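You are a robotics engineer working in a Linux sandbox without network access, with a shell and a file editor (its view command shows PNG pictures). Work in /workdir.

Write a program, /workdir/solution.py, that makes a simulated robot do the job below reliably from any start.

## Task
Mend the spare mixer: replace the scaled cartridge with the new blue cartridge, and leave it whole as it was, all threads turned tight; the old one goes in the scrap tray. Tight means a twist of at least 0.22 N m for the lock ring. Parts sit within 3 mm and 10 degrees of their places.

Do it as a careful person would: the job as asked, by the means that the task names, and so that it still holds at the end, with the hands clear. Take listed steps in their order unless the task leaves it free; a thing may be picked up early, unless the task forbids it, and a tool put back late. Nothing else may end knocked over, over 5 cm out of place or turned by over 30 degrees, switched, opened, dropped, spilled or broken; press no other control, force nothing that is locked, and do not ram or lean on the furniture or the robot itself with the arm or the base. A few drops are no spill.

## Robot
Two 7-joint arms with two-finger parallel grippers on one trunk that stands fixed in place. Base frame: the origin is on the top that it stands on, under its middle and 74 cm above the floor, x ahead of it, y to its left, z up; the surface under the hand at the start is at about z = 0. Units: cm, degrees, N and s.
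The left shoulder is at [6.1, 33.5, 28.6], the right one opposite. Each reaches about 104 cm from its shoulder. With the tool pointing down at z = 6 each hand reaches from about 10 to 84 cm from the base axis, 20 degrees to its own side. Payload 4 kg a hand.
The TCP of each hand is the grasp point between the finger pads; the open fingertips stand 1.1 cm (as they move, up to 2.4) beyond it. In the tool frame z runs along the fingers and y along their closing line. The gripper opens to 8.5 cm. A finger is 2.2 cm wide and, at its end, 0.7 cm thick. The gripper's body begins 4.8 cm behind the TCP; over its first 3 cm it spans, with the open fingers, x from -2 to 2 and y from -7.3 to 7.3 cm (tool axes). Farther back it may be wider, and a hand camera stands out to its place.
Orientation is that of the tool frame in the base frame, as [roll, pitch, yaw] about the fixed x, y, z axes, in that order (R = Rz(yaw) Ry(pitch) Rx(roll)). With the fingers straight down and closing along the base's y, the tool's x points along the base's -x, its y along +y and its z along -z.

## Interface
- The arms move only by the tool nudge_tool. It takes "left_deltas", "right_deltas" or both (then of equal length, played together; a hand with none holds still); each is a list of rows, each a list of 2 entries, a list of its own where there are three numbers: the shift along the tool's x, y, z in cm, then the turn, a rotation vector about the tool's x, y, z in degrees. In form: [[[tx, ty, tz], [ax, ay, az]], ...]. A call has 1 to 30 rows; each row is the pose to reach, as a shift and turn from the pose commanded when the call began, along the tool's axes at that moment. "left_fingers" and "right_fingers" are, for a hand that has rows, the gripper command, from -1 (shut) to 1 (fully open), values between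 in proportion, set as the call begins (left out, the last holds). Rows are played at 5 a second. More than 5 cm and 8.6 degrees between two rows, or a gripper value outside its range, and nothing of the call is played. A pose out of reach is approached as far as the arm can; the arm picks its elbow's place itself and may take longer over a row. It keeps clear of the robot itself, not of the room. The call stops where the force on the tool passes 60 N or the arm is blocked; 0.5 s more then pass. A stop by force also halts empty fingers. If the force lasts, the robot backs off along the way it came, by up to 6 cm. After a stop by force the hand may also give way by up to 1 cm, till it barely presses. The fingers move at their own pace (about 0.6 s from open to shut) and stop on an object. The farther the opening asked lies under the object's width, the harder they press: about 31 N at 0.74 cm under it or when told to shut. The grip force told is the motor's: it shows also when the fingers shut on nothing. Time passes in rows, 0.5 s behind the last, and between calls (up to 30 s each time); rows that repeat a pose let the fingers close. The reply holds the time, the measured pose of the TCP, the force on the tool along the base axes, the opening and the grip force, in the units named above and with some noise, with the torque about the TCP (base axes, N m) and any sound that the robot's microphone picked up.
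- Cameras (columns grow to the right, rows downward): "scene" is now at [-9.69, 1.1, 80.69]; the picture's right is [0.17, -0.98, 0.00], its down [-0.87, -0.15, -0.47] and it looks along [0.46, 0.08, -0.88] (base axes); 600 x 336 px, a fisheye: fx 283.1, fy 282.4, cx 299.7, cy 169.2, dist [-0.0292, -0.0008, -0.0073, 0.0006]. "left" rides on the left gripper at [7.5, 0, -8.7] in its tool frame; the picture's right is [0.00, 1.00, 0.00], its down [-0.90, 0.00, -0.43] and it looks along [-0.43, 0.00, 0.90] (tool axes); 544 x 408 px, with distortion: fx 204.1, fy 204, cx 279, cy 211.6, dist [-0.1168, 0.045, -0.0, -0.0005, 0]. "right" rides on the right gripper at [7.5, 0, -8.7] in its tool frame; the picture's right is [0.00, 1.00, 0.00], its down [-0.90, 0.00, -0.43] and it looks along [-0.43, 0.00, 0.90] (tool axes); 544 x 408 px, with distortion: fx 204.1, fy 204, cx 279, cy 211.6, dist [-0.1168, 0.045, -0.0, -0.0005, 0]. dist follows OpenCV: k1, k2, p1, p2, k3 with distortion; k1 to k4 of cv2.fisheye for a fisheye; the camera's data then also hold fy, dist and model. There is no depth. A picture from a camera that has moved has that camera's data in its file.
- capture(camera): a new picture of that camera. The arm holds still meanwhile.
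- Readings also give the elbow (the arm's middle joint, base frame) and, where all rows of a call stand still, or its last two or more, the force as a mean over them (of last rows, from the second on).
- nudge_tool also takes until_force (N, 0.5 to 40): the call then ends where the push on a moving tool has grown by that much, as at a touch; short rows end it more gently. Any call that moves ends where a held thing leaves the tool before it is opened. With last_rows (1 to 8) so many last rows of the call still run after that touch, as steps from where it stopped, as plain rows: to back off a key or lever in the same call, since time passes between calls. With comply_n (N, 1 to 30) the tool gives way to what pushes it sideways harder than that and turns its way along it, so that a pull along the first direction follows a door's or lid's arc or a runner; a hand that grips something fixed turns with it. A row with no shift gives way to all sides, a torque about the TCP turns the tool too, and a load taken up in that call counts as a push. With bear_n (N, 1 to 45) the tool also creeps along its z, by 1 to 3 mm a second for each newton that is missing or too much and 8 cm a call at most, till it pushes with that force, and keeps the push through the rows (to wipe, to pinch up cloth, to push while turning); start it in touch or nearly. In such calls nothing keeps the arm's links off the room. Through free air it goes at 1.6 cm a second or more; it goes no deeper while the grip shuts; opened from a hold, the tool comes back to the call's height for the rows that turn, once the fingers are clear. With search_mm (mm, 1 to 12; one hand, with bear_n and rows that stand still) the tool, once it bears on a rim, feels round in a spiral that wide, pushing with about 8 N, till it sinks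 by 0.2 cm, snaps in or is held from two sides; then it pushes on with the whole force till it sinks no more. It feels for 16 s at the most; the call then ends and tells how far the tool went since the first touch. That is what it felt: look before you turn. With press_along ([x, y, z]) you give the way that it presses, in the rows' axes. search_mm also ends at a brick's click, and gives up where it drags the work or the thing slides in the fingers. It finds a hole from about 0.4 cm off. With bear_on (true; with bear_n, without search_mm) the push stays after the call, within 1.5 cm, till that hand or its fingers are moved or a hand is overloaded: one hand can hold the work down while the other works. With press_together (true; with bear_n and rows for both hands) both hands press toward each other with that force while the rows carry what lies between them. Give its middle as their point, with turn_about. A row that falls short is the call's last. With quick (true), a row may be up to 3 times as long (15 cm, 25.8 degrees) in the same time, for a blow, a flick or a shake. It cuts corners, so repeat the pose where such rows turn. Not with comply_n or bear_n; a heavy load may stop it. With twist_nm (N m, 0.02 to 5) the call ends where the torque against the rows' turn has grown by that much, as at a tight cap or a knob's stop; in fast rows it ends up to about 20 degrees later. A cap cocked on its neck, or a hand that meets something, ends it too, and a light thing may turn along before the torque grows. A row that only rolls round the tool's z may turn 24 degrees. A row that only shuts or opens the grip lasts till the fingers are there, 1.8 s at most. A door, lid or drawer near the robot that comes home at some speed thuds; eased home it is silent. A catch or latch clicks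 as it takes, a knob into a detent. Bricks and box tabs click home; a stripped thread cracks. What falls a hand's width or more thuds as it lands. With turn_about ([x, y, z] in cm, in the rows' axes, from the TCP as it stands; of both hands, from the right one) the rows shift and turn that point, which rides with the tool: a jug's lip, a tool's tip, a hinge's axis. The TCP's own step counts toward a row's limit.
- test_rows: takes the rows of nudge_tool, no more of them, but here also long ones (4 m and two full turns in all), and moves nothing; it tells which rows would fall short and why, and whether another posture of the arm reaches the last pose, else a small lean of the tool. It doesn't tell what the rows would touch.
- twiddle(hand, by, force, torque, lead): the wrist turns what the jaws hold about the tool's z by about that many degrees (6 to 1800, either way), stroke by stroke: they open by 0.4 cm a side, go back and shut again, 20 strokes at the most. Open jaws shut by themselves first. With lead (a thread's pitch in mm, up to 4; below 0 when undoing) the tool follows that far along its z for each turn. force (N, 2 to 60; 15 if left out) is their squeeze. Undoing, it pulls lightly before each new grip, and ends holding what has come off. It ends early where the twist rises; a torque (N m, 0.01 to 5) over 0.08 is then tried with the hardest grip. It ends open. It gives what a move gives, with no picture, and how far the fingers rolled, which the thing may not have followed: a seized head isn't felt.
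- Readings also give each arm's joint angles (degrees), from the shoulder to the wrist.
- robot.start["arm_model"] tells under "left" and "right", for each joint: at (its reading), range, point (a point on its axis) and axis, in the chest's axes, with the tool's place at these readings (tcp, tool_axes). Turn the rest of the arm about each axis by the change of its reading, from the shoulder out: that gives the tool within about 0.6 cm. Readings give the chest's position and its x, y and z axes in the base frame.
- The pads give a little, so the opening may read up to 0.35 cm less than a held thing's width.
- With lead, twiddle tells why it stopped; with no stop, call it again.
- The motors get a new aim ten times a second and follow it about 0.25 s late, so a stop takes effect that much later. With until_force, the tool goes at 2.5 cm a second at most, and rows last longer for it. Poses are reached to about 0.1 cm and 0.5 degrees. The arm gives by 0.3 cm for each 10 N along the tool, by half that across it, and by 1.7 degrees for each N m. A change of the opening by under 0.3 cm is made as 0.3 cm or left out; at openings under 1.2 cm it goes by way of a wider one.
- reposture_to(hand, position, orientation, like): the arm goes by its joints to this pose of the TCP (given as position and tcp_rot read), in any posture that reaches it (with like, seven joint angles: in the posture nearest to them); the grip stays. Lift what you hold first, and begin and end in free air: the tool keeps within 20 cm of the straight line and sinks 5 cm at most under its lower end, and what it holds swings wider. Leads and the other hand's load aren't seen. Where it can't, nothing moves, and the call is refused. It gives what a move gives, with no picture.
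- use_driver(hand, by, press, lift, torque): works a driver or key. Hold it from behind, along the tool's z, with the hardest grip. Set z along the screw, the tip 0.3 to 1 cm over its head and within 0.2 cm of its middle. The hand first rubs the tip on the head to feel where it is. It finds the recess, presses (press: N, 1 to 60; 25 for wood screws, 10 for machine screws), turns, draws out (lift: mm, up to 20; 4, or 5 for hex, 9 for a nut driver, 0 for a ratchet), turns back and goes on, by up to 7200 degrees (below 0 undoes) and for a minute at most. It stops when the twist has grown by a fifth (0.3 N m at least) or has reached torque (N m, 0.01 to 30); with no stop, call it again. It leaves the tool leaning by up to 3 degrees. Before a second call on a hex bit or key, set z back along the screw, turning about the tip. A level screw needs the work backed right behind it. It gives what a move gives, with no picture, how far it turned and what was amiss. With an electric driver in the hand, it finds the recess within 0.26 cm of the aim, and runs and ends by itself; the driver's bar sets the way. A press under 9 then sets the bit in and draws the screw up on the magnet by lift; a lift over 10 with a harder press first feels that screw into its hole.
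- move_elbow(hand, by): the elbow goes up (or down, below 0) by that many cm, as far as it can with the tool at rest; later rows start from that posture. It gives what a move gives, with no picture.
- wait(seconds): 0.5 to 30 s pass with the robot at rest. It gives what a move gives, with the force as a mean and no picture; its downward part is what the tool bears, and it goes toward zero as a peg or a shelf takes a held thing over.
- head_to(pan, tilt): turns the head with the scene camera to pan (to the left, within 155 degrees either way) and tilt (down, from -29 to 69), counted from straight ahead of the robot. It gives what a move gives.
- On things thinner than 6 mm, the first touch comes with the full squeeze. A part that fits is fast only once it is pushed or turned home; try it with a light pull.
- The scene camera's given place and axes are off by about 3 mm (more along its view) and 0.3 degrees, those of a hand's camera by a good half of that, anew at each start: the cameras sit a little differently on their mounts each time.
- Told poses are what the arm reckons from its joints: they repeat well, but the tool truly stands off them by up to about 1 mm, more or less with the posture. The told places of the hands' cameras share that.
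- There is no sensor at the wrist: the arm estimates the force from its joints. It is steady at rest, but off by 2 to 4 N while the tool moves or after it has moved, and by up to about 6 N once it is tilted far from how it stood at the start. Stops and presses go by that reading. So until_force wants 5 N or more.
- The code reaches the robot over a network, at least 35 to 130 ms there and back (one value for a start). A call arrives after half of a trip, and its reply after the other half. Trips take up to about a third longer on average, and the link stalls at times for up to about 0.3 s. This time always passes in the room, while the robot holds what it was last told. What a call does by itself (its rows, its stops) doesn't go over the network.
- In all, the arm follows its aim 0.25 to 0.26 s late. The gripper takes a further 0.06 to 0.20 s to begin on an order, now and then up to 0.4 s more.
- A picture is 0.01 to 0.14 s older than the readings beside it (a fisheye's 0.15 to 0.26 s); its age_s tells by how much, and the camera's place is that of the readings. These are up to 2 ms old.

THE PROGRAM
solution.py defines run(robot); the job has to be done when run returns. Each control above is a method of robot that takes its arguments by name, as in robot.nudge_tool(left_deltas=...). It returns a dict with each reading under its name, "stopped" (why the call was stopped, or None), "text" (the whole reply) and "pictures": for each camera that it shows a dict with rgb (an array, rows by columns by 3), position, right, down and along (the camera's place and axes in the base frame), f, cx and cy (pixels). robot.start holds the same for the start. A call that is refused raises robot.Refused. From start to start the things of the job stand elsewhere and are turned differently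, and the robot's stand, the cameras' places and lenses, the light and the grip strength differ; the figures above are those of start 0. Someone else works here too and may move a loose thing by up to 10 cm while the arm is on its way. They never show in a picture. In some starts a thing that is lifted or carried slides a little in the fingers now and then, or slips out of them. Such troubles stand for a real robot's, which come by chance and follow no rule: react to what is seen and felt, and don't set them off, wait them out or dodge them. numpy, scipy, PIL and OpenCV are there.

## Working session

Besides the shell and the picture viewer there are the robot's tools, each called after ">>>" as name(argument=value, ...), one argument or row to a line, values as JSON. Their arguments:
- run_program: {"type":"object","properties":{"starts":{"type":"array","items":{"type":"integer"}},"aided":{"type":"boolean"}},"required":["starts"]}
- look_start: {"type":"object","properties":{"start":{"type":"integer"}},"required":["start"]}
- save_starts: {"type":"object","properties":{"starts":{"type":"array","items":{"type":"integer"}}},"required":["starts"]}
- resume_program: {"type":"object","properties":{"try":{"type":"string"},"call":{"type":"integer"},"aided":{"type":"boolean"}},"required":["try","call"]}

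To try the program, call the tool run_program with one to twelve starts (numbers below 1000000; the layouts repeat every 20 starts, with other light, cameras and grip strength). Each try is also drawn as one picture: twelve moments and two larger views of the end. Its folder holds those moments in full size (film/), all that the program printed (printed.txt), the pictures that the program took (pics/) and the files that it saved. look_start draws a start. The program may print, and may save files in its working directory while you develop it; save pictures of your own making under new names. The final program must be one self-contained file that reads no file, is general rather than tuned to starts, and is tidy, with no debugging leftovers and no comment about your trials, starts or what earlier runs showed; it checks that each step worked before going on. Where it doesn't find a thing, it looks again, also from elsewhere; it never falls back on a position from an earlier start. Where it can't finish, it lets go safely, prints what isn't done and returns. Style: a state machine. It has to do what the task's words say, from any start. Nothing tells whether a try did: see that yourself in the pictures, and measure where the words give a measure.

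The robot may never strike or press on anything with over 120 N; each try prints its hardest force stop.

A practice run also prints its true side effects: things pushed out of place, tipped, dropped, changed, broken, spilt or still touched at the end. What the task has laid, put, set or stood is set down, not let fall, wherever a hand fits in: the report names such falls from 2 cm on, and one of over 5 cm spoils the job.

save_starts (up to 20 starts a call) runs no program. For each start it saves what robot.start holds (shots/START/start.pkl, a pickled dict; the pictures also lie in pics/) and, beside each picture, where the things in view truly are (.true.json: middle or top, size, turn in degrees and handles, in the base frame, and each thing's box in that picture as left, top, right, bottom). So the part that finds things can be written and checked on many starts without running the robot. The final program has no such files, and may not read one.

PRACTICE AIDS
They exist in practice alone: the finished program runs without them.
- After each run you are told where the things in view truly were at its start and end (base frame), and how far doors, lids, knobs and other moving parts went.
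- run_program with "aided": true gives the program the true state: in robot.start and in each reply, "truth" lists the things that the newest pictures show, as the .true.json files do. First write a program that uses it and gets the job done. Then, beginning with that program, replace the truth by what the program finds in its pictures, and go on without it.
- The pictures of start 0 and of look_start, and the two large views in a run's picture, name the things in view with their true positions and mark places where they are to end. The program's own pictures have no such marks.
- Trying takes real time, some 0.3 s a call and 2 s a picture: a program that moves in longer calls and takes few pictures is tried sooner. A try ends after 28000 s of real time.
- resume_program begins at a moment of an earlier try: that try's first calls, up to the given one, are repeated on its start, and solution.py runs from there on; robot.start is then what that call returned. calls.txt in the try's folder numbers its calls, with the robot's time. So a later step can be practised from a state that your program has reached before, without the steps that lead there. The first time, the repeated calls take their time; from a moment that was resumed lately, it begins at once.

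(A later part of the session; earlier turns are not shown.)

```bash
cd /workdir/dev; sed -n 1,520p sol.py
```

```text
"""Swap the cartridge of a single-lever mixer.

The left arm does the work, guided by the camera on its hand. After every step it
looks down into the mixer, and the part that it sees on top decides the next state.

Lengths are in cm and angles in degrees. A pose is [x, y, z, yaw, tilt, roll]: a frame
with z up, rolled about x, tilted about y and then turned about the vertical. A part's
frame sits at the foot of its axis, with x along the spout once it is home. The hand's
frame sits at the TCP, with z up the wrist and the camera on the side of -x.
"""
import re
from collections import Counter
from contextlib import suppress
from dataclasses import dataclass
from itertools import islice, product
from typing import Callable

import cv2
import numpy as np
from scipy.ndimage import gaussian_filter1d
from scipy.spatial.distance import cdist
from scipy.spatial.transform import Rotation

X, Y, Z, YAW, TILT, ROLL = range(6)


class Trouble(Exception):
    """A step did not work."""


# ---------------------------------------------------------------- geometry

def make_pose(xy=(0, 0), z=0.0, yaw=0.0, tilt=0.0, roll=0.0):
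    return np.array([xy[X], xy[Y], z, yaw, tilt, roll], float)


def raised(pose, by):
    return pose + make_pose(z=by)


def at_height(pose, z):
    return raised(pose, z - pose[Z])


def backed(pose, by):
    """The pose moved along its own z."""
    return np.r_[place(pose, (0, 0, by)), pose[3:]]


def shifted(pose, ahead, left):
    """The pose moved on its level, ahead along its yaw and to the left of that."""
    return np.r_[place(make_pose(pose, *pose[2:4]), (ahead, left, 0)), pose[3:]]


def frame(pose):
    return Rotation.from_euler("ZYX", pose[3:], degrees=True).as_matrix()


def angles_of(axes):
    yaw, tilt, roll = Rotation.from_matrix(axes).as_euler("ZYX", degrees=True)
    return wrap(yaw, YAW_LOW), tilt, roll


def place(pose, points):
    return np.asarray(points, float) @ frame(pose).T + pose[:3]


def wrap(angle, low=-180):
    return (angle - low) % 360 + low


def bearing(vector):
    return np.degrees(np.arctan2(vector[Y], vector[X]))


def apart(a, b):
    return np.hypot(a[X] - b[X], a[Y] - b[Y])


@dataclass
class Box:
    """An upright prism on a rectangle with rounded corners. Its pose lies in its top."""
    pose: np.ndarray
    half: tuple = (0.0, 0.0)
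    rounding: float = 0.0
    depth: float = 50.0

    def outside(self, points):
        """How far points lie outside it, seen from above; below zero within."""
        local = (np.asarray(points)[..., :2] - self.pose[:2]) @ frame(self.pose)[:2, :2]
        over = np.abs(local) - self.half
        within = np.minimum(over.max(-1), 0)
        return np.linalg.norm(np.maximum(over, 0), axis=-1) + within - self.rounding

    def corners(self, margin=0.0):
        rim = arc(self.rounding + margin + 1e-3, 0, count=16)[:, :3]
        rim += np.sign(rim) * [*self.half, 0]
        return place(self.pose, np.vstack([rim, rim - [0, 0, self.depth]]))


# An edge is a row of points with their tangents, run with the inside on its left.

def arc(radius, z, start=0, end=360, count=48):
    turn = np.radians(start + (end - start) * (np.arange(count) + 0.5) / count)
    cos, sin = np.cos(turn), np.sin(turn)
    return np.c_[radius * cos, radius * sin, 0 * turn + z, -sin, cos, 0 * turn]


def line(start, end, count):
    way = np.subtract(end, start)
    points = start + (np.arange(count)[:, None] + 0.5) / count * way
    return np.c_[points, np.tile(way / np.linalg.norm(way), (count, 1))]


def square(half, z):
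    side = line((half, -0.7 * half, z), (half, 0.7 * half, z), 6).reshape(-1, 3)
    turns = [make_pose(yaw=yaw) for yaw in (0, 90, 180, 270)]
    return np.vstack([place(turn, side).reshape(-1, 6) for turn in turns])


# An outline is a row of short strokes as (one end, other end, normal, least, most).
# A stroke shows while the line of sight's share along its normal lies between the last two.

def strokes(points, normals, least, most=2.0):
    count = len(points) - 1
    return np.c_[points[:-1], points[1:], np.broadcast_to(normals, (count, 3)),
                 np.tile((least, most), (count, 1))]


def ridge(start, end, normal, least=-0.5, most=2.0):
    count = int(np.linalg.norm(np.subtract(end, start)) / 0.7) + 2
    return strokes(np.linspace(start, end, count), normal / np.linalg.norm(normal), least, most)


def rim(radius, z, rise, least=-0.5, count=20):
    """A round edge whose normals rise by this angle."""
    points = arc(radius, z, -180 / count, 360 + 180 / count, count + 1)[:, :3]
    normals = arc(np.cos(np.radians(rise)), np.sin(np.radians(rise)), count=count)[:, :3]
    return strokes(points, normals, least)


def flank(low, high):
    """The side of a cone between two circles, each as (radius, z). It shows where sight grazes it."""
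    normal = high[1] - low[1], low[0] - high[0]
    ends = zip(*(arc(*circle, count=24)[:, :3] for circle in (low, high, normal)))
    return np.vstack([ridge(*end, -0.11, 0.11) for end in ends])


# ---------------------------------------------------------------- colours

LIGHT, WARMTH, GREEN = range(3)
WEIGHTS = np.float32([1.0, 3.5, 6.0])       # what a step in each of them counts for


def is_chrome(colour):
    return (np.abs(colour[..., WARMTH]) < 0.06) & (np.abs(colour[..., GREEN]) < 0.02)


def is_brass(colour):
    return (colour[..., WARMTH] > 0.2) & (colour[..., GREEN] > 0.035)


def is_blue(colour):
    return colour[..., WARMTH] < -0.1


def is_red(colour):
    return colour[..., GREEN] < -0.08


def is_wood(colour):
    return colour[..., WARMTH] > 0.13


def is_scale(colour):
    return (np.abs(colour[..., WARMTH] - 0.11) < 0.055) & (colour[..., GREEN] > 0.002)


def white_balance(rgb):
    """Gains that turn the room's prevailing grey into a neutral mid grey."""
    pixels = cv2.blur(rgb.astype(np.float32), (5, 5))[::3, ::3].reshape(-1, 3)
    pixels = pixels[(pixels.min(1) > 35) & (pixels.max(1) < 245)]
    tint = np.log(pixels / pixels[:, 1:2])
    warmth = tint[:, 0] - tint[:, 2]
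    grey = warmth < np.percentile(warmth, 60)
    for _ in range(3):
        grey = np.abs(tint - np.median(tint[grey], 0)).max(1) < 0.08
    return 120 / np.median(pixels[grey], 0)


# How the colour changes across an edge, going outward.
ANY = (0, 0, 0)
WARMER = (0, 1, 0)
LIGHTER = (1, 0, 0)
OFF_CHROME = (-0.4, 0.9, 0)
OFF_BRASS = (0, -0.5, -0.8)
ONTO_BRASS = (0, 0.5, 0.8)


# ---------------------------------------------------------------- the things

@dataclass(frozen=True, eq=False)
class Part:
    name: str
    colour: Callable
    contrast: float         # how strong its edges are in a picture
    area: float             # seen from above
    shape: tuple            # cylinders as (x, bottom, top, radius)
    edges: tuple            # what shows from above when it stands loose
    outline: np.ndarray     # what shows of it from any side
    rests: tuple            # the tilts and rolls in which it may lie after a fall
    pinches: tuple          # where it can be taken then, as (point, closing lines, width)
    width: float            # where it is gripped
    grip: float             # the TCP's height over its foot
    seat: float             # its foot's height when it is home
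    entry: float            # how far above the seat it first meets the mixer
    caught: float           # up to this far above the seat it cannot fall off
    probe: tuple            # opening, and the TCP's height with the fingertips on it at home
    grip_turns: tuple = ()  # the hand's yaw against its own; any, if it is round
    snaps: bool = False     # whether it clicks home
    steady: float = 30.0    # let go at up to this lean, it settles upright

    @property
    def skin(self):
        return self.outline[::2, :3]


ACROSS = arc(1, 0, -7.5, 172.5, 12)[:, :3]
ALONG = np.array([(0, 0, 1.0)])
ANY_TILT = ((0, 0), (35, 0), (90, 0), (145, 0), (180, 0))
CARTRIDGE = dict(
    area=9.6, shape=((0, 0, 3.6, 1.9), (0, 3.6, 4.9, 1.25), (0, 4.9, 6.8, 0.65)),
    edges=((arc(1.71, 3.6, -160, 160, 60), WARMER), (square(0.46, 6.8), ANY)),
    outline=np.vstack([rim(1.75, 0, -45), flank((1.75, 0), (1.75, 3.6)), rim(1.75, 3.6, 45),
                       flank((1.25, 3.7), (1.25, 4.9)), rim(1.25, 4.9, 45, -0.3),
                       flank((0.53, 5.0), (0.53, 6.8)), rim(0.55, 6.8, 45, -0.3, count=8)]),
    rests=((0, 0), (55, 0), (90, 0), (135, 0)),
    pinches=(((0, 0, 2.2), ACROSS, 3.5), ((0, 0, 3.4), ALONG, 6.8)),
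    width=0.9, grip=7.4, seat=11.75, entry=3.5, caught=2.0, probe=(0.0, 20.9),
    grip_turns=(0, 90, 180, 270))
OLD = Part("scaled cartridge", is_scale, contrast=0.08, **CARTRIDGE)
BLUE = Part("blue cartridge", is_blue, contrast=0.11, **CARTRIDGE)
RING = Part(
    "lock ring", is_brass, contrast=0.16, area=18.0, shape=((0, 0, 1.7, 2.45),),
    edges=((arc(2.32, 1.7), (0, -0.3, -0.95)), (arc(1.3, 1.7), (0.7, 0, 0.7))),
    outline=np.vstack([rim(2.15, 0, -90, 0.1), rim(2.38, 0, -45), flank((2.4, 0), (2.4, 1.7)),
                       rim(2.35, 1.7, 45), rim(1.3, 1.7, 90, 0.1), rim(1.3, 1.5, -110, 0.6)]),
    rests=ANY_TILT, pinches=(((0, 0, 0.85), ACROSS, 4.87),),
    width=4.87, grip=2.25, seat=14.1, entry=3.2, caught=2.2, probe=(3.2, 18.1))
DOME = Part(
    "dome cover", is_chrome, contrast=0.16, area=23.0, shape=((0, 0, 2.9, 2.75),),
    edges=((arc(2.6, 2.0), WARMER), (arc(1.28, 2.9), LIGHTER)),
    outline=np.vstack([rim(2.55, 0, -90, 0.1), rim(2.72, 0, -45, 0.0), rim(2.62, 1.9, 75, 0.5),
                       flank((2.45, 2.3), (1.9, 2.8)), rim(1.3, 2.9, 90, 0.1),
                       rim(1.28, 2.85, 90, 0.1), rim(1.28, 2.8, -105, 0.75)]),
    rests=ANY_TILT, pinches=(((0, 0, 1.1), ACROSS, 5.5),),
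    width=5.5, grip=2.5, seat=13.85, entry=2.4, caught=1.35, probe=(3.0, 19.05), snaps=True)
HANDLE = Part(
    "handle", is_chrome, contrast=0.14, area=19.0,
    shape=((0, 0, 2.5, 1.7), (2.5, 1.0, 2.3, 1.0), (4.2, 1.4, 2.5, 1.0),
           (5.9, 1.7, 2.7, 1.0), (7.6, 2.0, 2.9, 1.0)),
    edges=((arc(1.7, 1.85, 35, 325, 40), ANY),
           (np.vstack([line((2.2, -0.76, 1.9), (8.2, -0.76, 2.85), 16),
                       line((8.2, 0.76, 2.85), (2.2, 0.76, 1.9), 16)]), WARMER),
           (line((8.35, -0.5, 2.9), (8.35, 0.5, 2.9), 8), WARMER)),
    outline=np.vstack([
        rim(0.55, 0, -90, 0.3, count=8), rim(1.7, 0, -45), flank((1.7, 0), (1.7, 1.85)),
        rim(1.68, 1.9, 30), flank((1.6, 2.0), (0.7, 2.45)),
        *(ridge((2.0, 0.75 * y, 1.57 + 0.3 * z), (8.4, 0.75 * y, 2.6 + 0.3 * z), (0, y, z))
          for y in (-1, 1) for z in (-1, 1)),
        *(ridge((8.4, -0.75, 2.6 + 0.3 * z), (8.4, 0.75, 2.6 + 0.3 * z), (1, 0, z)) for z in (-1, 1))]),
    rests=((0, 0), (19, 0), (4, 180), (7, 90), (7, -90)),
    pinches=(((0, 0, 1.1), ACROSS[3:10], 3.4), ((0, 0, 1.25), ALONG, 2.5),
             ((3.4, 0, 1.8), ACROSS[6:7], 1.5)),
    width=3.4, grip=2.6, seat=17.05, entry=1.6, caught=1.0, probe=(0.0, 21.63),
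    grip_turns=(0, 180), snaps=True, steady=60.0)
STACK = (None, BLUE, RING, DOME, HANDLE)

# The mixer's top from above, and the parts that may then be uppermost.
MIXER_TOPS = (
    (((arc(2.75, 15.95, 25, 335, 60), OFF_CHROME),), (HANDLE,)),
    (((arc(2.75, 15.95, 25, 335, 60), OFF_CHROME), (arc(1.33, 16.7), LIGHTER)), (DOME,)),
    (((arc(2.35, 15.8), OFF_BRASS), (arc(1.32, 15.8), ONTO_BRASS)), (RING,)),
    (((arc(2.25, 15.2), OFF_BRASS), (arc(1.77, 15.2), ONTO_BRASS)), (OLD, BLUE, None)))
BOARD_TOP, BLOCK_TOP, NECK_TOP, STEM_TOP = 1.0, 5.0, 15.2, 18.6
TRAY_FLOOR, TRAY_RIM = 1.4, 3.5
PITCH, THREAD_TURN = 0.15, 1080
TIGHT = 0.35            # N m, with a margin over what is asked

TRUNK = Box(make_pose(z=13), rounding=5.0, depth=13)
FLIP = np.diag([-1.0, 1.0, -1.0])       # from the hand's frame to the tool's
CAMERA = np.array([-7.5, 0.0, 8.7])
PADS = 1.4              # a part is pinched this far beyond the TCP
FINGER_ROW = 235        # below this row of its pictures the hand sees itself
YAW_LOW = -45           # the wrist's whole turn begins here
MID_YAW = 120           # and has about its middle here
STROKE = (15, 255)      # the wrist's yaws between which the ring is turned
PROBES = ((0, 0), (-0.17, 0), (0.17, 0), (0, 0.17), (0, -0.17), (-0.34, 0), (0.34, 0))
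PASSING_HEIGHT = 26.0   # here the empty fingers pass over the mixer
SAFE_HEIGHT = 31.0      # here the fingers pass over everything on the bench
CEILING = 34.0          # up to here the wrist passes under the shelf


# ---------------------------------------------------------------- seeing

@dataclass
class Blob:
    area: float
    middle: np.ndarray
    core: np.ndarray        # the middle of the largest circle within it
    girth: float            # that circle's radius
    box: Box                # the smallest rectangle round it, x along its length


def closed(mask, size):
    return cv2.morphologyEx(np.uint8(mask), cv2.MORPH_CLOSE, np.ones((size, size), np.uint8)) > 0


class View:
    """A picture, held as light, warmth and green, with its camera's geometry."""

    def __init__(self, picture, gain, shift=0.0):
        red, green, blue = cv2.split(picture["rgb"].astype(np.float32) * np.float32(gain))
        total = red + green + blue + 20
        self.colour = cv2.merge([np.log(total / 380), (red - blue) / total,
                                 (green - (red + blue) / 2) / total])
        self.smooth = cv2.GaussianBlur(self.colour, (0, 0), 1.0)
        u, _, vt = np.linalg.svd([picture["right"], picture["down"], picture["along"]])
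        self.axes = u @ vt
        self.position = np.add(picture["position"], shift)
        self.focal = np.array([picture["f"], picture.get("fy", picture["f"])])
        self.centre = np.array([picture["cx"], picture["cy"]])
        self.dist = picture["dist"]
        self.fisheye = "fish" in picture["model"]

    def project(self, points):
        local = (points - self.position) @ self.axes.T
        xy = local[..., :2] / np.maximum(local[..., 2:], 1e-3)
        r2, k = (xy ** 2).sum(-1, keepdims=True), self.dist
        if self.fisheye:
            r = np.sqrt(r2) + 1e-9
            t = np.arctan(r)
            xy = xy * t / r * np.polyval([k[3], k[2], k[1], k[0], 1], t * t)
        else:
            x, y = xy[..., :1], xy[..., 1:]
            skew = [2 * k[2] * x * y + k[3] * (r2 + 2 * x * x),
                    2 * k[3] * x * y + k[2] * (r2 + 2 * y * y)]
            xy = xy * np.polyval([k[4], k[1], k[0], 1], r2) + np.concatenate(skew, -1)
        return xy * self.focal + self.centre

    def read(self, pixels, image=None):
        grid = pixels.astype(np.float32).reshape(len(pixels), -1, 2)
        values = cv2.remap(self.colour if image is None else image, grid, None, cv2.INTER_LINEAR)
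        return values.reshape(pixels.shape[:-1] + (-1,))

    def colour_at(self, points):
        return self.read(self.project(points))

    def covered(self, boxes, margin=0.0):
        """The pixels that these boxes cover."""
        mask = np.zeros(self.colour.shape[:2], np.uint8)
        for box in boxes:
            pixels = self.project(box.corners(margin)).clip(-1e4, 1e4).astype(np.int32)
            cv2.fillConvexPoly(mask, cv2.convexHull(pixels), 1)
        return mask > 0

    def stands_out(self):
        """The pixels of small, sharply drawn things."""
        levels = np.uint8(np.clip(self.smooth * WEIGHTS * 50 + 128, 0, 255))
        sharp = cv2.morphologyEx(levels, cv2.MORPH_GRADIENT, np.ones((5, 5), np.uint8)).max(2) > 12
        return closed(sharp, 11) & (cv2.absdiff(levels, cv2.medianBlur(levels, 51)).max(2) > 8)

    def edge_maps(self, hidden, contrast):
        """How clearly edges run in each of eight headings, from a loose to a strict match."""
        down, right = np.gradient(cv2.GaussianBlur(self.colour, (0, 0), 0.8) * WEIGHTS, axis=(0, 1))
        slopes = np.array([np.linalg.norm(down * np.cos(heading) - right * np.sin(heading), axis=2)
                           for heading in np.arange(8, dtype=np.float32) * np.pi / 8])
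        top = slopes.max(0) + 1e-6
        known = ~self.covered(hidden, 0.2)
        known[FINGER_ROW:] = known[0] = known[:, 0] = known[:, -1] = False
        edges = np.tanh(top / contrast) * (slopes / top) ** 6 * known
        maps = []
        for reach in (3, 2, 1):
            disc = cv2.getStructuringElement(cv2.MORPH_ELLIPSE, (2 * reach + 1,) * 2)
            near = [cv2.GaussianBlur(cv2.dilate(edge, disc), (0, 0), 0.5 + 0.6 * reach) for edge in edges]
            maps.append((np.array(near) - 0.45) * known)
        return maps

    def blobs(self, mask, z, bridge=0.3, step=0.1, reach=42):
        """The patches of a mask, laid on the level z, the largest first."""
        mask = mask.astype(np.float32)
        if not self.fisheye:
            mask[FINGER_ROW:] = 0
        origin = (self.position + self.axes[2] * (z - self.position[Z]) / self.axes[2, Z])[:2] - reach
        ticks = np.arange(0, 2 * reach, step)
        xs, ys = np.meshgrid(ticks + origin[X], ticks + origin[Y])
        plan = np.uint8(self.read(self.project(np.dstack([xs, ys, 0 * xs + z])), mask)[..., 0] > 0.5)
        for operation, size in ((cv2.MORPH_OPEN, 0.3), (cv2.MORPH_CLOSE, bridge)):
            plan = cv2.morphologyEx(plan, operation, np.ones((int(size / step) | 1,) * 2, np.uint8))
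        found = []
        for contour in cv2.findContours(plan, cv2.RETR_EXTERNAL, cv2.CHAIN_APPROX_SIMPLE)[0]:
            if cv2.contourArea(contour) * step ** 2 < 2:
                continue
            filled = cv2.drawContours(np.zeros_like(plan), [contour], 0, 1, -1)
            depth = cv2.distanceTransform(filled, cv2.DIST_L2, 5)
            middle, core = (np.argwhere(patch).mean(0)[::-1] * step + origin
                            for patch in (filled, depth > 0.95 * depth.max()))
            centre, size, yaw = cv2.minAreaRect(contour)
            pose = make_pose(np.multiply(centre, step) + origin, z, yaw + 90 * (size[1] > size[0]))
            box = Box(pose, (max(size) * step / 2, min(size) * step / 2))
            found.append(Blob(filled.sum() * step ** 2, middle, core, depth.max() * step, box))
        return sorted(found, key=lambda blob: -blob.area)

    def edge_strength(self, pixels, along, sense, offsets):
        """How clearly an edge of the given sense shows at each offset across each point."""
        across = along @ [[0, 1], [-1, 0]]
        grid = (pixels[:, None, None] + offsets[:, None, None] * across[:, None, None]
                + np.array([[-1], [0], [1]]) * along[:, None, None])
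        step = offsets[1] - offsets[0]
        slope = gaussian_filter1d(self.read(grid).mean(2), 0.7 / step, axis=1, order=1)
        slope *= WEIGHTS / step
        return np.where(sense.any(1)[:, None], np.maximum((slope * sense[:, None]).sum(2), 0),
                        np.linalg.norm(slope, axis=2))

    def fit(self, edges, pose, reach=0.8, turn=0):
        """Shift and turn a model onto the picture. Gives its pose and the share of it that shows."""
        model = np.vstack([points for points, _ in edges])
        member = np.repeat(np.eye(len(edges)), [len(points) for points, _ in edges], axis=0)
        sense = member @ [change for _, change in edges]
        free = [X, Y, YAW] if turn else [X, Y]
        each, step = np.arange(len(model)), 0.25
        pose, swell = np.array(pose, float), np.zeros(len(edges))

        def measure(moves):
            pixels = self.project(place(pose, model[:, :3]))
            along = self.project(place(pose, model[:, :3] + 0.01 * model[:, 3:])) - pixels
            along /= np.linalg.norm(along, axis=1, keepdims=True)
            nudged = [self.project(place(pose + 0.01 * unit, model[:, :3])) for unit in np.eye(6)[:4]]
            rates = ((np.array(nudged) - pixels) * (along @ [[0, 1], [-1, 0]])).sum(2).T / 0.01
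            span = int((np.abs(moves @ rates.T).max() + 5) / step)
            offsets = np.arange(-span, span + 1) * step
            return rates, offsets, self.edge_strength(pixels, along, sense, offsets)

        shifts = np.arange(-reach, reach + 0.01, 0.06)
        moves = np.stack(np.meshgrid(shifts, shifts, 0, np.arange(-turn, turn + 1)), -1).reshape(-1, 4)
        rates, offsets, strength = measure(moves)
        index = np.rint((moves @ rates.T - offsets[0]) / step).astype(int)
        pose[:4] += moves[np.tanh(strength / 0.15)[each, index].mean(1).argmax()]

        for _ in range(3):
            rates, offsets, strength = measure(np.zeros(4))
            inner = strength[:, 1:-1]
            peaks = inner * (inner >= strength[:, :-2]) * (inner > strength[:, 2:])
            near = np.exp(-0.5 * ((offsets[1:-1] - (member @ swell)[:, None]) / 1.2) ** 2)
            best = (peaks * near).argmax(1) + 1
            before, top, after = (strength[each, best + k] for k in (-1, 0, 1))
            seen = offsets[best] + step / 2 * (before - after) / np.minimum(before - 2 * top + after, -1e-6)
            trust = np.tanh(top / 0.12) ** 2 * (np.abs(seen) < 3)
            system = np.c_[rates[:, free], member]
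            damping = np.diag([0.01] * len(free) + [1.5] * len(edges))
            answer = np.r_[np.zeros(len(free)), swell]
            for _ in range(6):
                weighted = system.T * trust / (1 + ((seen - system @ answer) / 0.5) ** 2) ** 2
                answer = np.linalg.solve(weighted @ system + damping, weighted @ seen)
            pose[free] += answer[:len(free)]
            swell = answer[len(free):]
        good = (top > 0.06) & (np.abs(seen - system @ answer) < 0.6) & (np.abs(seen) < 2)
        return pose, np.mean(good @ member / member.sum(0))


def find_board(view):
    for blob in view.blobs(is_wood(view.smooth), BOARD_TOP, bridge=2.0, step=0.25, reach=60):
        if 26 < blob.box.half[0] < 30.5 and 12 < blob.box.half[1] < 15.5:
            blob.box.pose[YAW] = blob.box.pose[YAW] % 180
            return blob.box
    return None


def find_tray(view):
    for blob in view.blobs(is_red(view.smooth), TRAY_RIM - 0.5, bridge=1.0):
        if 4.5 < blob.box.half[0] < 7 and 3.5 < blob.box.half[1] < 6:
            return Box(at_height(blob.box.pose, TRAY_RIM), (5.5, 4.5), depth=TRAY_RIM - BOARD_TOP)
    return None


def find_mixer(view, board):
    """The mixer's rough pose: a metal disc with the spout for a tail."""
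    metal = is_chrome(view.smooth) | is_brass(view.smooth)
    inland = Box(board.pose, np.subtract(board.half, 1.0), depth=0)
    for blob in view.blobs(metal & view.covered([inland]), NECK_TOP):
        if 2.0 < blob.girth < 3.8 and blob.box.half[0] > 6:
            return make_pose(blob.core, yaw=bearing(blob.middle - blob.core))
    return None


def uppermost(view, mixer):
    """Tell the part on top of the mixer by the colours round its axis."""
    def zone(z, inner, outer):
        rings = [arc(radius, z)[:, :3] for radius in np.linspace(inner, outer, 4)]
        return np.median(view.colour_at(place(mixer, np.vstack(rings))), 0)

    collar, body, neck = zone(16.5, 0.8, 1.1), zone(15.5, 1.45, 1.65), zone(15.5, 1.92, 2.15)
    if neck[WARMTH] < 0.15:
        return HANDLE if is_chrome(collar) else DOME
    if is_brass(body):
        return RING
    if is_blue(collar):
        return BLUE
    return OLD if collar[LIGHT] - neck[LIGHT] > -0.35 else None


def read_mixer(view, guess):
    """The mixer's pose and its uppermost part, from a picture taken straight above it."""
    fits = [(*view.fit(edges, guess), parts) for edges, parts in MIXER_TOPS]
    for pose, quality, parts in sorted(fits, key=lambda fitted: -fitted[1]):
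        part = uppermost(view, pose)
        if quality > 0.45 and part in parts:
            along, across = np.meshgrid(np.linspace(4, 11, 30), np.linspace(-1.8, 1.8, 61))
            for _ in range(5):
                warmth = view.colour_at(place(pose, np.dstack([along, across, 0 * along + 13])))[..., WARMTH]
```

```bash
cd /workdir/dev; sed -n 520,980p sol.py
```

```text
                warmth = view.colour_at(place(pose, np.dstack([along, across, 0 * along + 13])))[..., WARMTH]
                spout = np.clip((0.09 - warmth) / 0.04, 0, 1)
                pose[YAW] += bearing([(spout * along).sum(), (spout * across).sum()])
            if 0.3 < spout.mean() < 0.8:
                return pose, part
    return None


def key_yaw(view, pose):
    """The yaw of a standing blue cartridge, whose key points away from the spout."""
    level = make_pose(pose, pose[Z])
    rims = [arc(radius, 3.6, count=360)[:, :3] for radius in (1.86, 1.93, 2.0)]
    warmth = view.colour_at(place(level, rims))[..., WARMTH]
    blueness = np.clip(-warmth / 0.15, 0, 1).mean(0)
    return gaussian_filter1d(blueness, 5, mode="wrap").argmax() + 0.5 - 180


def handle_rest(view, guess):
    """The handle stands level, or has sunk onto its lever, which then looks shorter."""
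    level = view.fit(HANDLE.edges[:2], make_pose(guess, *guess[2:4]), reach=1.2, turn=8)[0]
    end = line((7.65, -0.3, 2.9), (7.65, 0.3, 2.9), 5)[:, :3]
    if is_wood(view.colour_at(place(level, end)).mean(0)):
        return shifted(level, -0.55, 0) + make_pose(z=0.58, tilt=19)
    return level


def read_part(view, part, guess):
    """A standing part's pose and how well it fits, from a picture taken straight above it."""
    if part is BLUE:
        guess = view.fit(part.edges[:1], guess)[0]
        guess[YAW] = key_yaw(view, guess)
    elif part is HANDLE:
        guess = handle_rest(view, guess)
    turn = 8 if part.grip_turns else 0
    pose = view.fit(part.edges, guess, turn=turn)[0]
    return view.fit(part.edges[:2], pose, reach=0.3, turn=turn // 4)


def support(views, maps, outline, axes, centres):
    """How much edge the pictures show along an outline in many poses, and its length in them."""
    total, length = np.zeros((2, len(axes)))
    for view, edges in zip(views, maps):
        sight = np.einsum("mi,mij->mj", view.position - centres, axes)
        facing = sight / np.linalg.norm(sight, axis=1, keepdims=True) @ outline[:, 6:9].T
        which, stroke = np.nonzero((facing > outline[:, 9]) & (facing < outline[:, 10]))
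        ends = outline[stroke, :6].reshape(-1, 2, 3) @ axes[which].transpose(0, 2, 1)
        ends = view.project(ends + centres[which, None])
        right, down = (ends[:, 1] - ends[:, 0]).T
        column, row = np.rint(ends.mean(1)).clip(0, np.subtract(edges.shape[:0:-1], 1)).astype(int).T
        heading = np.rint(np.arctan2(down, right) * 8 / np.pi).astype(int) % 8
        total += np.bincount(which, np.hypot(right, down) * edges[heading, row, column], len(axes))
        length += np.bincount(which, np.hypot(right, down), len(axes))
    return total, length


def read_fallen(views, part, near, hidden, ground):
    """The pose of a part that may lie anyhow, and how clearly it shows, from several sides.

    Poses are scattered round each of its rests, and the best are varied ever more finely.
    """
    random, scatter, brood = np.random.default_rng(0), 1500, 50
    middle = (part.skin.max(0) + part.skin.min(0)) / 2
    outline, skin = part.outline - np.r_[middle, middle, np.zeros(5)], part.skin[::2] - middle
    loose, fair, strict = zip(*(view.edge_maps(hidden, part.contrast) for view in views))
    rounds = ((loose, 16, 0.35), (loose, 12, 0.3), (fair, 8, 0.2), (fair, 6, 0.15),
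              (strict, 4, 0.12), (strict, 3, 0.08), (strict, 2, 0.06), (strict, 1, 0.04))
    found = []
    for rest in part.rests:
        angles = np.c_[random.uniform(0, 360, scatter), np.tile(rest, (scatter, 1))]
        axes = Rotation.from_euler("ZYX", angles, degrees=True).as_matrix()
        spots = random.normal(near[:2], 1.5, (scatter, 2))
        centres = np.c_[spots, ground(spots) - (axes[:, Z] @ skin.T).min(1)]
        score = support(views, loose, outline, axes, centres)[0]
        for maps, keep, size in rounds:
            parents = np.repeat(np.argsort(-score)[:keep], brood)
            steps = random.normal(0, size, (len(parents), 6))
            steps[::brood] = 0
            axes = Rotation.from_rotvec(steps[:, 3:] / 3).as_matrix() @ axes[parents]
            centres = centres[parents] + steps[:, :3]
            points = skin @ axes.transpose(0, 2, 1) + centres[:, None]
            centres[:, Z] += (ground(points, inset=0.6) - points[..., Z] - 0.25).max(1).clip(0)
            score, length = support(views, maps, outline, axes, centres)
            best = score.reshape(keep, brood).argmax(1) + brood * np.arange(keep)
            axes, centres, score, length = axes[best], centres[best], score[best], length[best]
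        pose = np.r_[centres[0] - axes[0] @ middle, angles_of(axes[0])]
        found.append((score[0], pose, score[0] / length[0]))
    return max(found, key=lambda fitted: fitted[0])[1:]


# ---------------------------------------------------------------- moving

class Arm:
    """One arm, steered by poses of its hand."""

    def __init__(self, robot, side):
        self.robot, self.side, self.reply = robot, side, robot.start
        self.latched = False        # whether a part was last heard to snap on, not to pop off

    def reading(self, name):
        return self.reply[f"{self.side}_{name}"]

    @property
    def opening(self):
        return self.reading("opening")

    @property
    def tool(self):
        return Rotation.from_euler("xyz", self.reading("tcp_rot"), degrees=True).as_matrix()

    @property
    def pose(self):
        return np.r_[self.reading("position"), angles_of(self.tool @ FLIP)]

    def rows(self, poses):
        rows, last = [], np.zeros(3)
        for pose in poses:
            turn = Rotation.from_matrix(self.tool.T @ frame(pose) @ FLIP).as_rotvec(degrees=True)
            long_way = turn * (1 - 360 / max(np.linalg.norm(turn), 1e-9))
            if turn @ last < 0 and np.linalg.norm(long_way - last) < np.linalg.norm(turn - last):
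                turn = long_way
            rows.append([(self.tool.T @ (pose[:3] - self.pose[:3])).tolist(), turn.tolist()])
            last = turn
        return rows

    def way(self, goals, step, turn):
        """The poses along straight legs to the goals, with a pause at each corner."""
        poses, here = [], self.pose
        for goal in goals:
            leg = goal - here
            count = max(np.linalg.norm(leg[:3]) / step, (np.linalg.norm(leg[3:]) + 1) / turn)
            poses += [*np.linspace(here, goal, int(count) + 2)[1:], goal]
            here = goal
        return poses

    def play(self, rows, opening=None, **options):
        """Play rows. Gives why the call was stopped, if it was."""
        options[f"{self.side}_deltas"] = rows
        if opening is not None:
            options[f"{self.side}_fingers"] = float(np.clip(opening / 4.25 - 1, -1, 1))
        self.reply = self.robot.nudge_tool(**options)
        for sound in re.findall("snap|pop", str(self.reply.get("heard"))):
            self.latched = sound == "snap"
        return self.reply["stopped"]

    def follow(self, goals, step=4.0, **options):
        poses = self.way(goals, step, 8.0)
        for first in range(0, len(poses), 30):
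            if self.play(self.rows(poses[first:first + 30]), **options):
                break
        return self.reply["stopped"]

    def stay(self, rows=3, **options):
        return self.play([[[0, 0, 0], [0, 0, 0]]] * rows, **options)

    def roll(self, angle, rate, pitch=0.0, **options):
        """Turn the hand about its own axis, rising along a thread of this pitch."""
        turns = np.linspace(0, angle, int(abs(angle) / rate) + 2)[1:].tolist()
        return self.play([[[0, 0, -pitch * turn / 360], [0, 0, -turn]] for turn in turns], **options)

    def is_cramped(self):
        """Whether the arm has twisted, or the wrist is wound the wrong way for its yaws."""
        joints = self.reading("joint angles")
        wound = joints[6] + self.pose[YAW] - MID_YAW
        return joints[1] < -15 or max(abs(joints[2]), abs(joints[4])) > 50 or abs(wound) > 150

    def raise_elbow(self):
        self.reply = self.robot.move_elbow(hand=self.side, by=40)

    def straighten(self):
        """Bring the elbow back up and the twisting joints back to their middle."""
        self.raise_elbow()
        like = [40, 10, 0, self.reading("joint angles")[3], 0, 60, 0]
        self.reply = self.robot.reposture_to(hand=self.side, position=self.reading("position"),
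                                             orientation=[180, 0, MID_YAW - 180], like=like)

    def can_follow(self, goals):
        rows = self.rows(self.way(goals, 50.0, 80.0))
        return "every row is in reach" in self.robot.test_rows(**{f"{self.side}_deltas": rows})


def hand_balls(opening):
    """Balls (x, y, z, radius) that fill the hand and the wrist, in the hand's frame."""
    side = opening / 2
    half = [(-0.7, side + 0.45, -1.8, 0.45), (0.7, side + 0.45, -1.8, 0.45),
            (-0.6, side + 0.55, -0.4, 0.55), (0.6, side + 0.55, -0.4, 0.55),
            (0, side + 1.1, 1.8, 1.2), (0, side + 1.2, 4.6, 1.9), (0, 4.6, 7.2, 2.1),
            (0, 1.5, 6.8, 2.2), (-6, 2.2, 12.5, 2.5)]
    middle = [(4.2, 0, 9.3, 2.0), (-8.3, 0, 9.3, 2.0), (-4.5, 0, 10, 2.0), (0, 0, 11, 4.2),
              (0, 0, 17, 4.5), (0, 0, 24, 5.0), (0, 0, 31, 6.5)]
    return np.vstack([half, np.multiply(half, [1, -1, 1, 1]), middle])


def underside(pose, balls):
    """The height of the lowest of the balls that ride on a pose."""
    return (place(pose, balls[:, :3])[:, Z] - balls[:, 3]).min()


def boxes_of(part, pose):
    """Upright boxes round a part."""
    boxes = []
    for x, bottom, top, radius in part.shape:
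        foot, head = place(pose, [(x, 0, bottom), (x, 0, top)])
        height = abs(head[Z] - foot[Z]) + 2 * radius * np.hypot(*frame(pose)[:2, Z])
        middle = make_pose((foot + head) / 2, (foot[Z] + head[Z] + height) / 2, bearing(head - foot))
        boxes.append(Box(middle, (apart(foot, head) / 2, 0), radius, height))
    return boxes


def clearance(poses, balls, boxes):
    """The least gap between balls that ride on these poses and the boxes."""
    points = np.array([place(pose, balls[:, :3]) for pose in poses])
    gaps = np.array([(box.outside(points),
                      np.abs(points[..., Z] - box.pose[Z] + box.depth / 2) - box.depth / 2)
                     for box in boxes])
    return (np.linalg.norm(np.maximum(gaps, 0), axis=1) - balls[:, 3]).min()


def hand_on(point, yaw, tilt, ground):
    """The hand with its pads on a point, or just so far above it that its tips clear the ground."""
    hand = backed(make_pose(point, point[Z], yaw, tilt), PADS)
    return raised(hand, max(ground - underside(hand, hand_balls(0)[:4]), 0))


class Hold:
    """How a part sits in the hand."""

    def __init__(self, part, pose, hand, width):
        self.part, self.width = part, width
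        self.axes = frame(hand).T @ frame(pose)
        self.offset = frame(hand).T @ (pose[:3] - hand[:3])
        self.balls = np.c_[part.skin @ self.axes.T + self.offset, np.zeros(len(part.skin))]

    def hand_for(self, pose):
        axes = frame(pose) @ self.axes.T
        return np.r_[pose[:3] - axes @ self.offset, angles_of(axes)]

    def fits(self, opening):
        """Whether the open hand is clear of the part."""
        hand = hand_balls(opening)
        return (cdist(self.balls[:, :3], hand[:, :3]) > hand[:, 3]).all()

    def landings(self):
        """Poses of the hand over level ground to let go in, with their costs, the best first.

        The part is to settle upright, or else to lie square on its side, and hardly to fall.
        """
        upright = -np.degrees(np.arctan2(self.axes[X, Z], self.axes[Z, Z]))
        tilts = [tilt for tilt in (upright, upright - 90, upright + 90) if abs(tilt) < 80]
        side = np.sign(self.axes[Y, Z])
        rolls = (0, 45 * side, 60 * side) if abs(self.axes[Y, Z]) > 0.6 else (0,)
        balls, choices = hand_balls(self.width + 2), []
        for tilt, roll in product((*tilts, *range(-80, 81, 10)), rolls):
            hand = make_pose(tilt=tilt, roll=roll)
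            lean = np.degrees(np.arccos(np.clip((frame(hand) @ self.axes)[Z, Z], -1, 1)))
            rest = -underside(hand, self.balls)
            fall = max(-0.1 - underside(hand, balls) - rest, 0)
            middle = place(hand, self.balls[:, :3].mean(0))[Z] + rest
            cost = lean if lean < self.part.steady else 100 + 3 * abs(lean - 90)
            choices.append((cost + 20 * fall + 4 * middle + 0.05 * abs(tilt), raised(hand, rest + fall)))
        return sorted(choices, key=lambda choice: choice[0])


# ---------------------------------------------------------------- the job

class Job:
    """The state machine. Each state does one step and returns the next state."""

    def __init__(self, robot):
        self.robot = robot
        self.arm = Arm(robot, "left")
        self.gain = None                # the hand camera's white balance
        self.camera_error = np.zeros(3)
        self.board = self.tray = self.mixer = None
        self.top = HANDLE               # the mixer's uppermost part
        self.proud = 0.0                # how far that stands above its seat
        self.places = {}                # the poses of the loose parts
        self.held = None
        self.astray = None              # a part that has slipped from the hand
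        self.rebuilding = False
        self.done = set()               # the parts that are where they are to end
        self.visits = Counter()

    def run(self):
        state = self.find_work
        while state:
            self.visits[state] += 1
            try:
                state = state()
            except (Trouble, self.robot.Refused) as trouble:
                print(f"{state.__name__}: {trouble}")
                state = None if state == self.leave else self.recover
            if state and (self.visits[self.recover] > 14 or self.visits[self.inspect] > 45):
                state = self.leave
        missing = [part.name for part in (OLD, *STACK[1:]) if part not in self.done]
        print(f"Not done: {', '.join(missing)} not in place." if missing else "The mixer is mended.")

    # ------------------------------------------------------------ states

    def find_work(self):
        """Find the board with the head's camera and take the right hand out of the way."""
        for pan in (0, 25, -25):
            self.robot.head_to(pan=pan, tilt=62)
            picture = self.robot.capture(camera="scene")["pictures"]["scene"]
            board = find_board(View(picture, white_balance(picture["rgb"])))
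            if board:
                idle = Arm(self.robot, "right")
                idle.raise_elbow()
                aside = make_pose(board.pose[:2] + [3, -43.5], CEILING - 1, -44)
                if idle.follow([at_height(idle.pose, aside[Z]), aside]):
                    raise Trouble("the right hand is blocked")
                self.board = board
                return self.survey
        print("The board is not to be seen.")
        return None

    def survey(self):
        """Find the mixer and the tray from above, and learn the hand camera's error."""
        self.mixer = None
        self.ease_arm()
        for spot in self.vantages():
            view = self.look_down(spot, 40, yaw=0)
            self.board = find_board(view) or self.board
            self.tray = find_tray(view) or self.tray
            mixer = find_mixer(view, self.board)
            if mixer is not None and self.tray:
                break
        else:
            raise Trouble("the mixer or the tray is not to be seen")
        self.mixer = mixer
        for guess in self.sightings(view, BLUE)[:1]:
            self.places.setdefault(BLUE, guess)
        first, first_axes = self.look_into_mixer(yaw=0), frame(self.arm.pose)
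        second, second_axes = self.look_into_mixer(yaw=180), frame(self.arm.pose)
        error = np.linalg.lstsq((first_axes - second_axes)[:2, :2], (second - first)[:2], rcond=None)[0]
        if np.linalg.norm(error) > 0.7:
            self.mixer = None
            raise Trouble("the mixer has moved")
        self.camera_error[:2] += error
        return self.inspect

    def inspect(self):
        """Look into the mixer and choose the next step."""
        self.ease_arm()
        self.look_into_mixer(yaw=90)
        if self.astray and self.astray is not self.top:
            return self.retrieve
        self.astray = None
        self.rebuilding = self.top is None or self.rebuilding and self.top is not OLD
        if not self.rebuilding:
            return self.unscrew if self.top is RING else self.take_off
        if OLD not in self.done:
            return self.scrap
        if self.top and self.top not in self.done:
            return self.tighten if self.top is RING else self.press_home
        return self.leave if self.top is HANDLE else self.put_on

    def take_off(self):
        """Pull the uppermost part off the mixer."""
        if self.top is OLD:
            self.look_at_tray()
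        pose = raised(self.home(self.top), self.proud)
        hand = raised(pose, self.top.grip)
        self.reach_round(hand, self.top.width)
        self.grab(self.top, pose, hand, self.top.width)
        return self.put_away

    def unscrew(self):
        """Undo the ring stroke by stroke until a light pull brings it off."""
        rise = max(self.feel(RING), 0.0)
        hand = make_pose(self.mixer, RING.seat + RING.grip + rise, STROKE[0])
        self.reach_round(hand, RING.width)
        self.pinch(RING.width)
        if rise < 0.3:
            self.arm.roll(20, 10)
        to_go, stops = THREAD_TURN * (rise < 0.3), 0
        while stops < 4 and to_go > -THREAD_TURN:
            if to_go <= 0 and self.pull_ring():
                return self.put_away
            hand[Z] = RING.seat + RING.grip + PITCH * (THREAD_TURN - max(to_go, 0)) / 360
            gone, stopped = self.turn_ring(hand, STROKE[1], rate=15)
            to_go -= gone
            stops = (stops if gone < 60 else 0) + stopped
        raise Trouble("the ring does not come off")

    def put_away(self):
        """Lift the held part clear of the mixer and set it down: in the tray, if it is scrap."""
        part = self.held.part
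        self.move([raised(self.arm.pose, part.entry)], step=1.0)
        self.top = STACK[STACK.index(BLUE if part is OLD else part) - 1]
        self.proud = 0.0
        self.set_down()
        return self.inspect

    def scrap(self):
        """See that the old cartridge is in the tray."""
        view = self.look_at_tray()
        grid = np.mgrid[-4:4:0.2, -3:3:0.2, 0:1].T[0]
        floor = place(at_height(self.tray.pose, TRAY_FLOOR + 1), grid)
        if is_scale(view.colour_at(floor)).mean() > 0.1:
            self.done.add(OLD)
        else:
            self.astray = OLD
        return self.inspect

    def retrieve(self):
        """Find a fallen part. Unless it stands ready to be taken, set it down anew."""
        part = self.astray
        if part is OLD:
            self.astray = None
        pose = self.search(part)
        if part is not OLD and self.stands_ready(part, pose):
            self.astray = None
        else:
            self.take_as_it_lies(part, pose)
            self.set_down()
        return self.inspect

    def put_on(self):
        """Fetch the next part and lower it into its place."""
        part = STACK[STACK.index(self.top) + 1]
        self.astray = part
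        self.pick_up(part)
        home = self.home(part)
        if not part.grip_turns:
            home[YAW] = self.arm.pose[YAW]
        hand = self.held.hand_for(home)
        self.arm.latched = False
        above = raised(hand, part.entry + 1.4)
        self.travel(above)
        for x, y in PROBES:
            self.settle(shifted(above, x, y))
            if self.touch(hand[Z] - 0.8) < hand[Z] + part.caught:
                self.release()
                return self.inspect
            self.move([at_height(self.arm.pose, above[Z])], step=1.0)
        raise Trouble(f"the {part.name} does not go on")

    def tighten(self):
        """Screw the ring down stroke by stroke until it stops the wrist time after time."""
        hand = make_pose(self.mixer, RING.seat + RING.grip + PITCH * THREAD_TURN / 360, STROKE[1])
        self.reach_round(hand, RING.width)
        self.pinch(RING.width)
        self.touch(hand[Z] - 1.0)
        to_go, stops = THREAD_TURN, 0
        while stops < (3 if to_go < 100 else 6):
            if to_go < -THREAD_TURN:
                raise Trouble("the ring does not get tight")
            hand[Z] = RING.seat + RING.grip + PITCH * max(to_go, 0) / 360
            gone, stopped = self.turn_ring(hand, STROKE[0], rate=10)
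            to_go -= gone
            stops = (stops if gone < 30 else 0) + stopped
        # The wrist springs back from a stop, so the last turn is an unguarded one forward.
        self.arm.roll(-20, 5)
        self.release()
        if self.feel(RING) > 0.3:
            return self.unscrew
        self.done.add(RING)
        return self.inspect

    def press_home(self):
        """Press the uppermost part home, and feel and hear that it is."""
```

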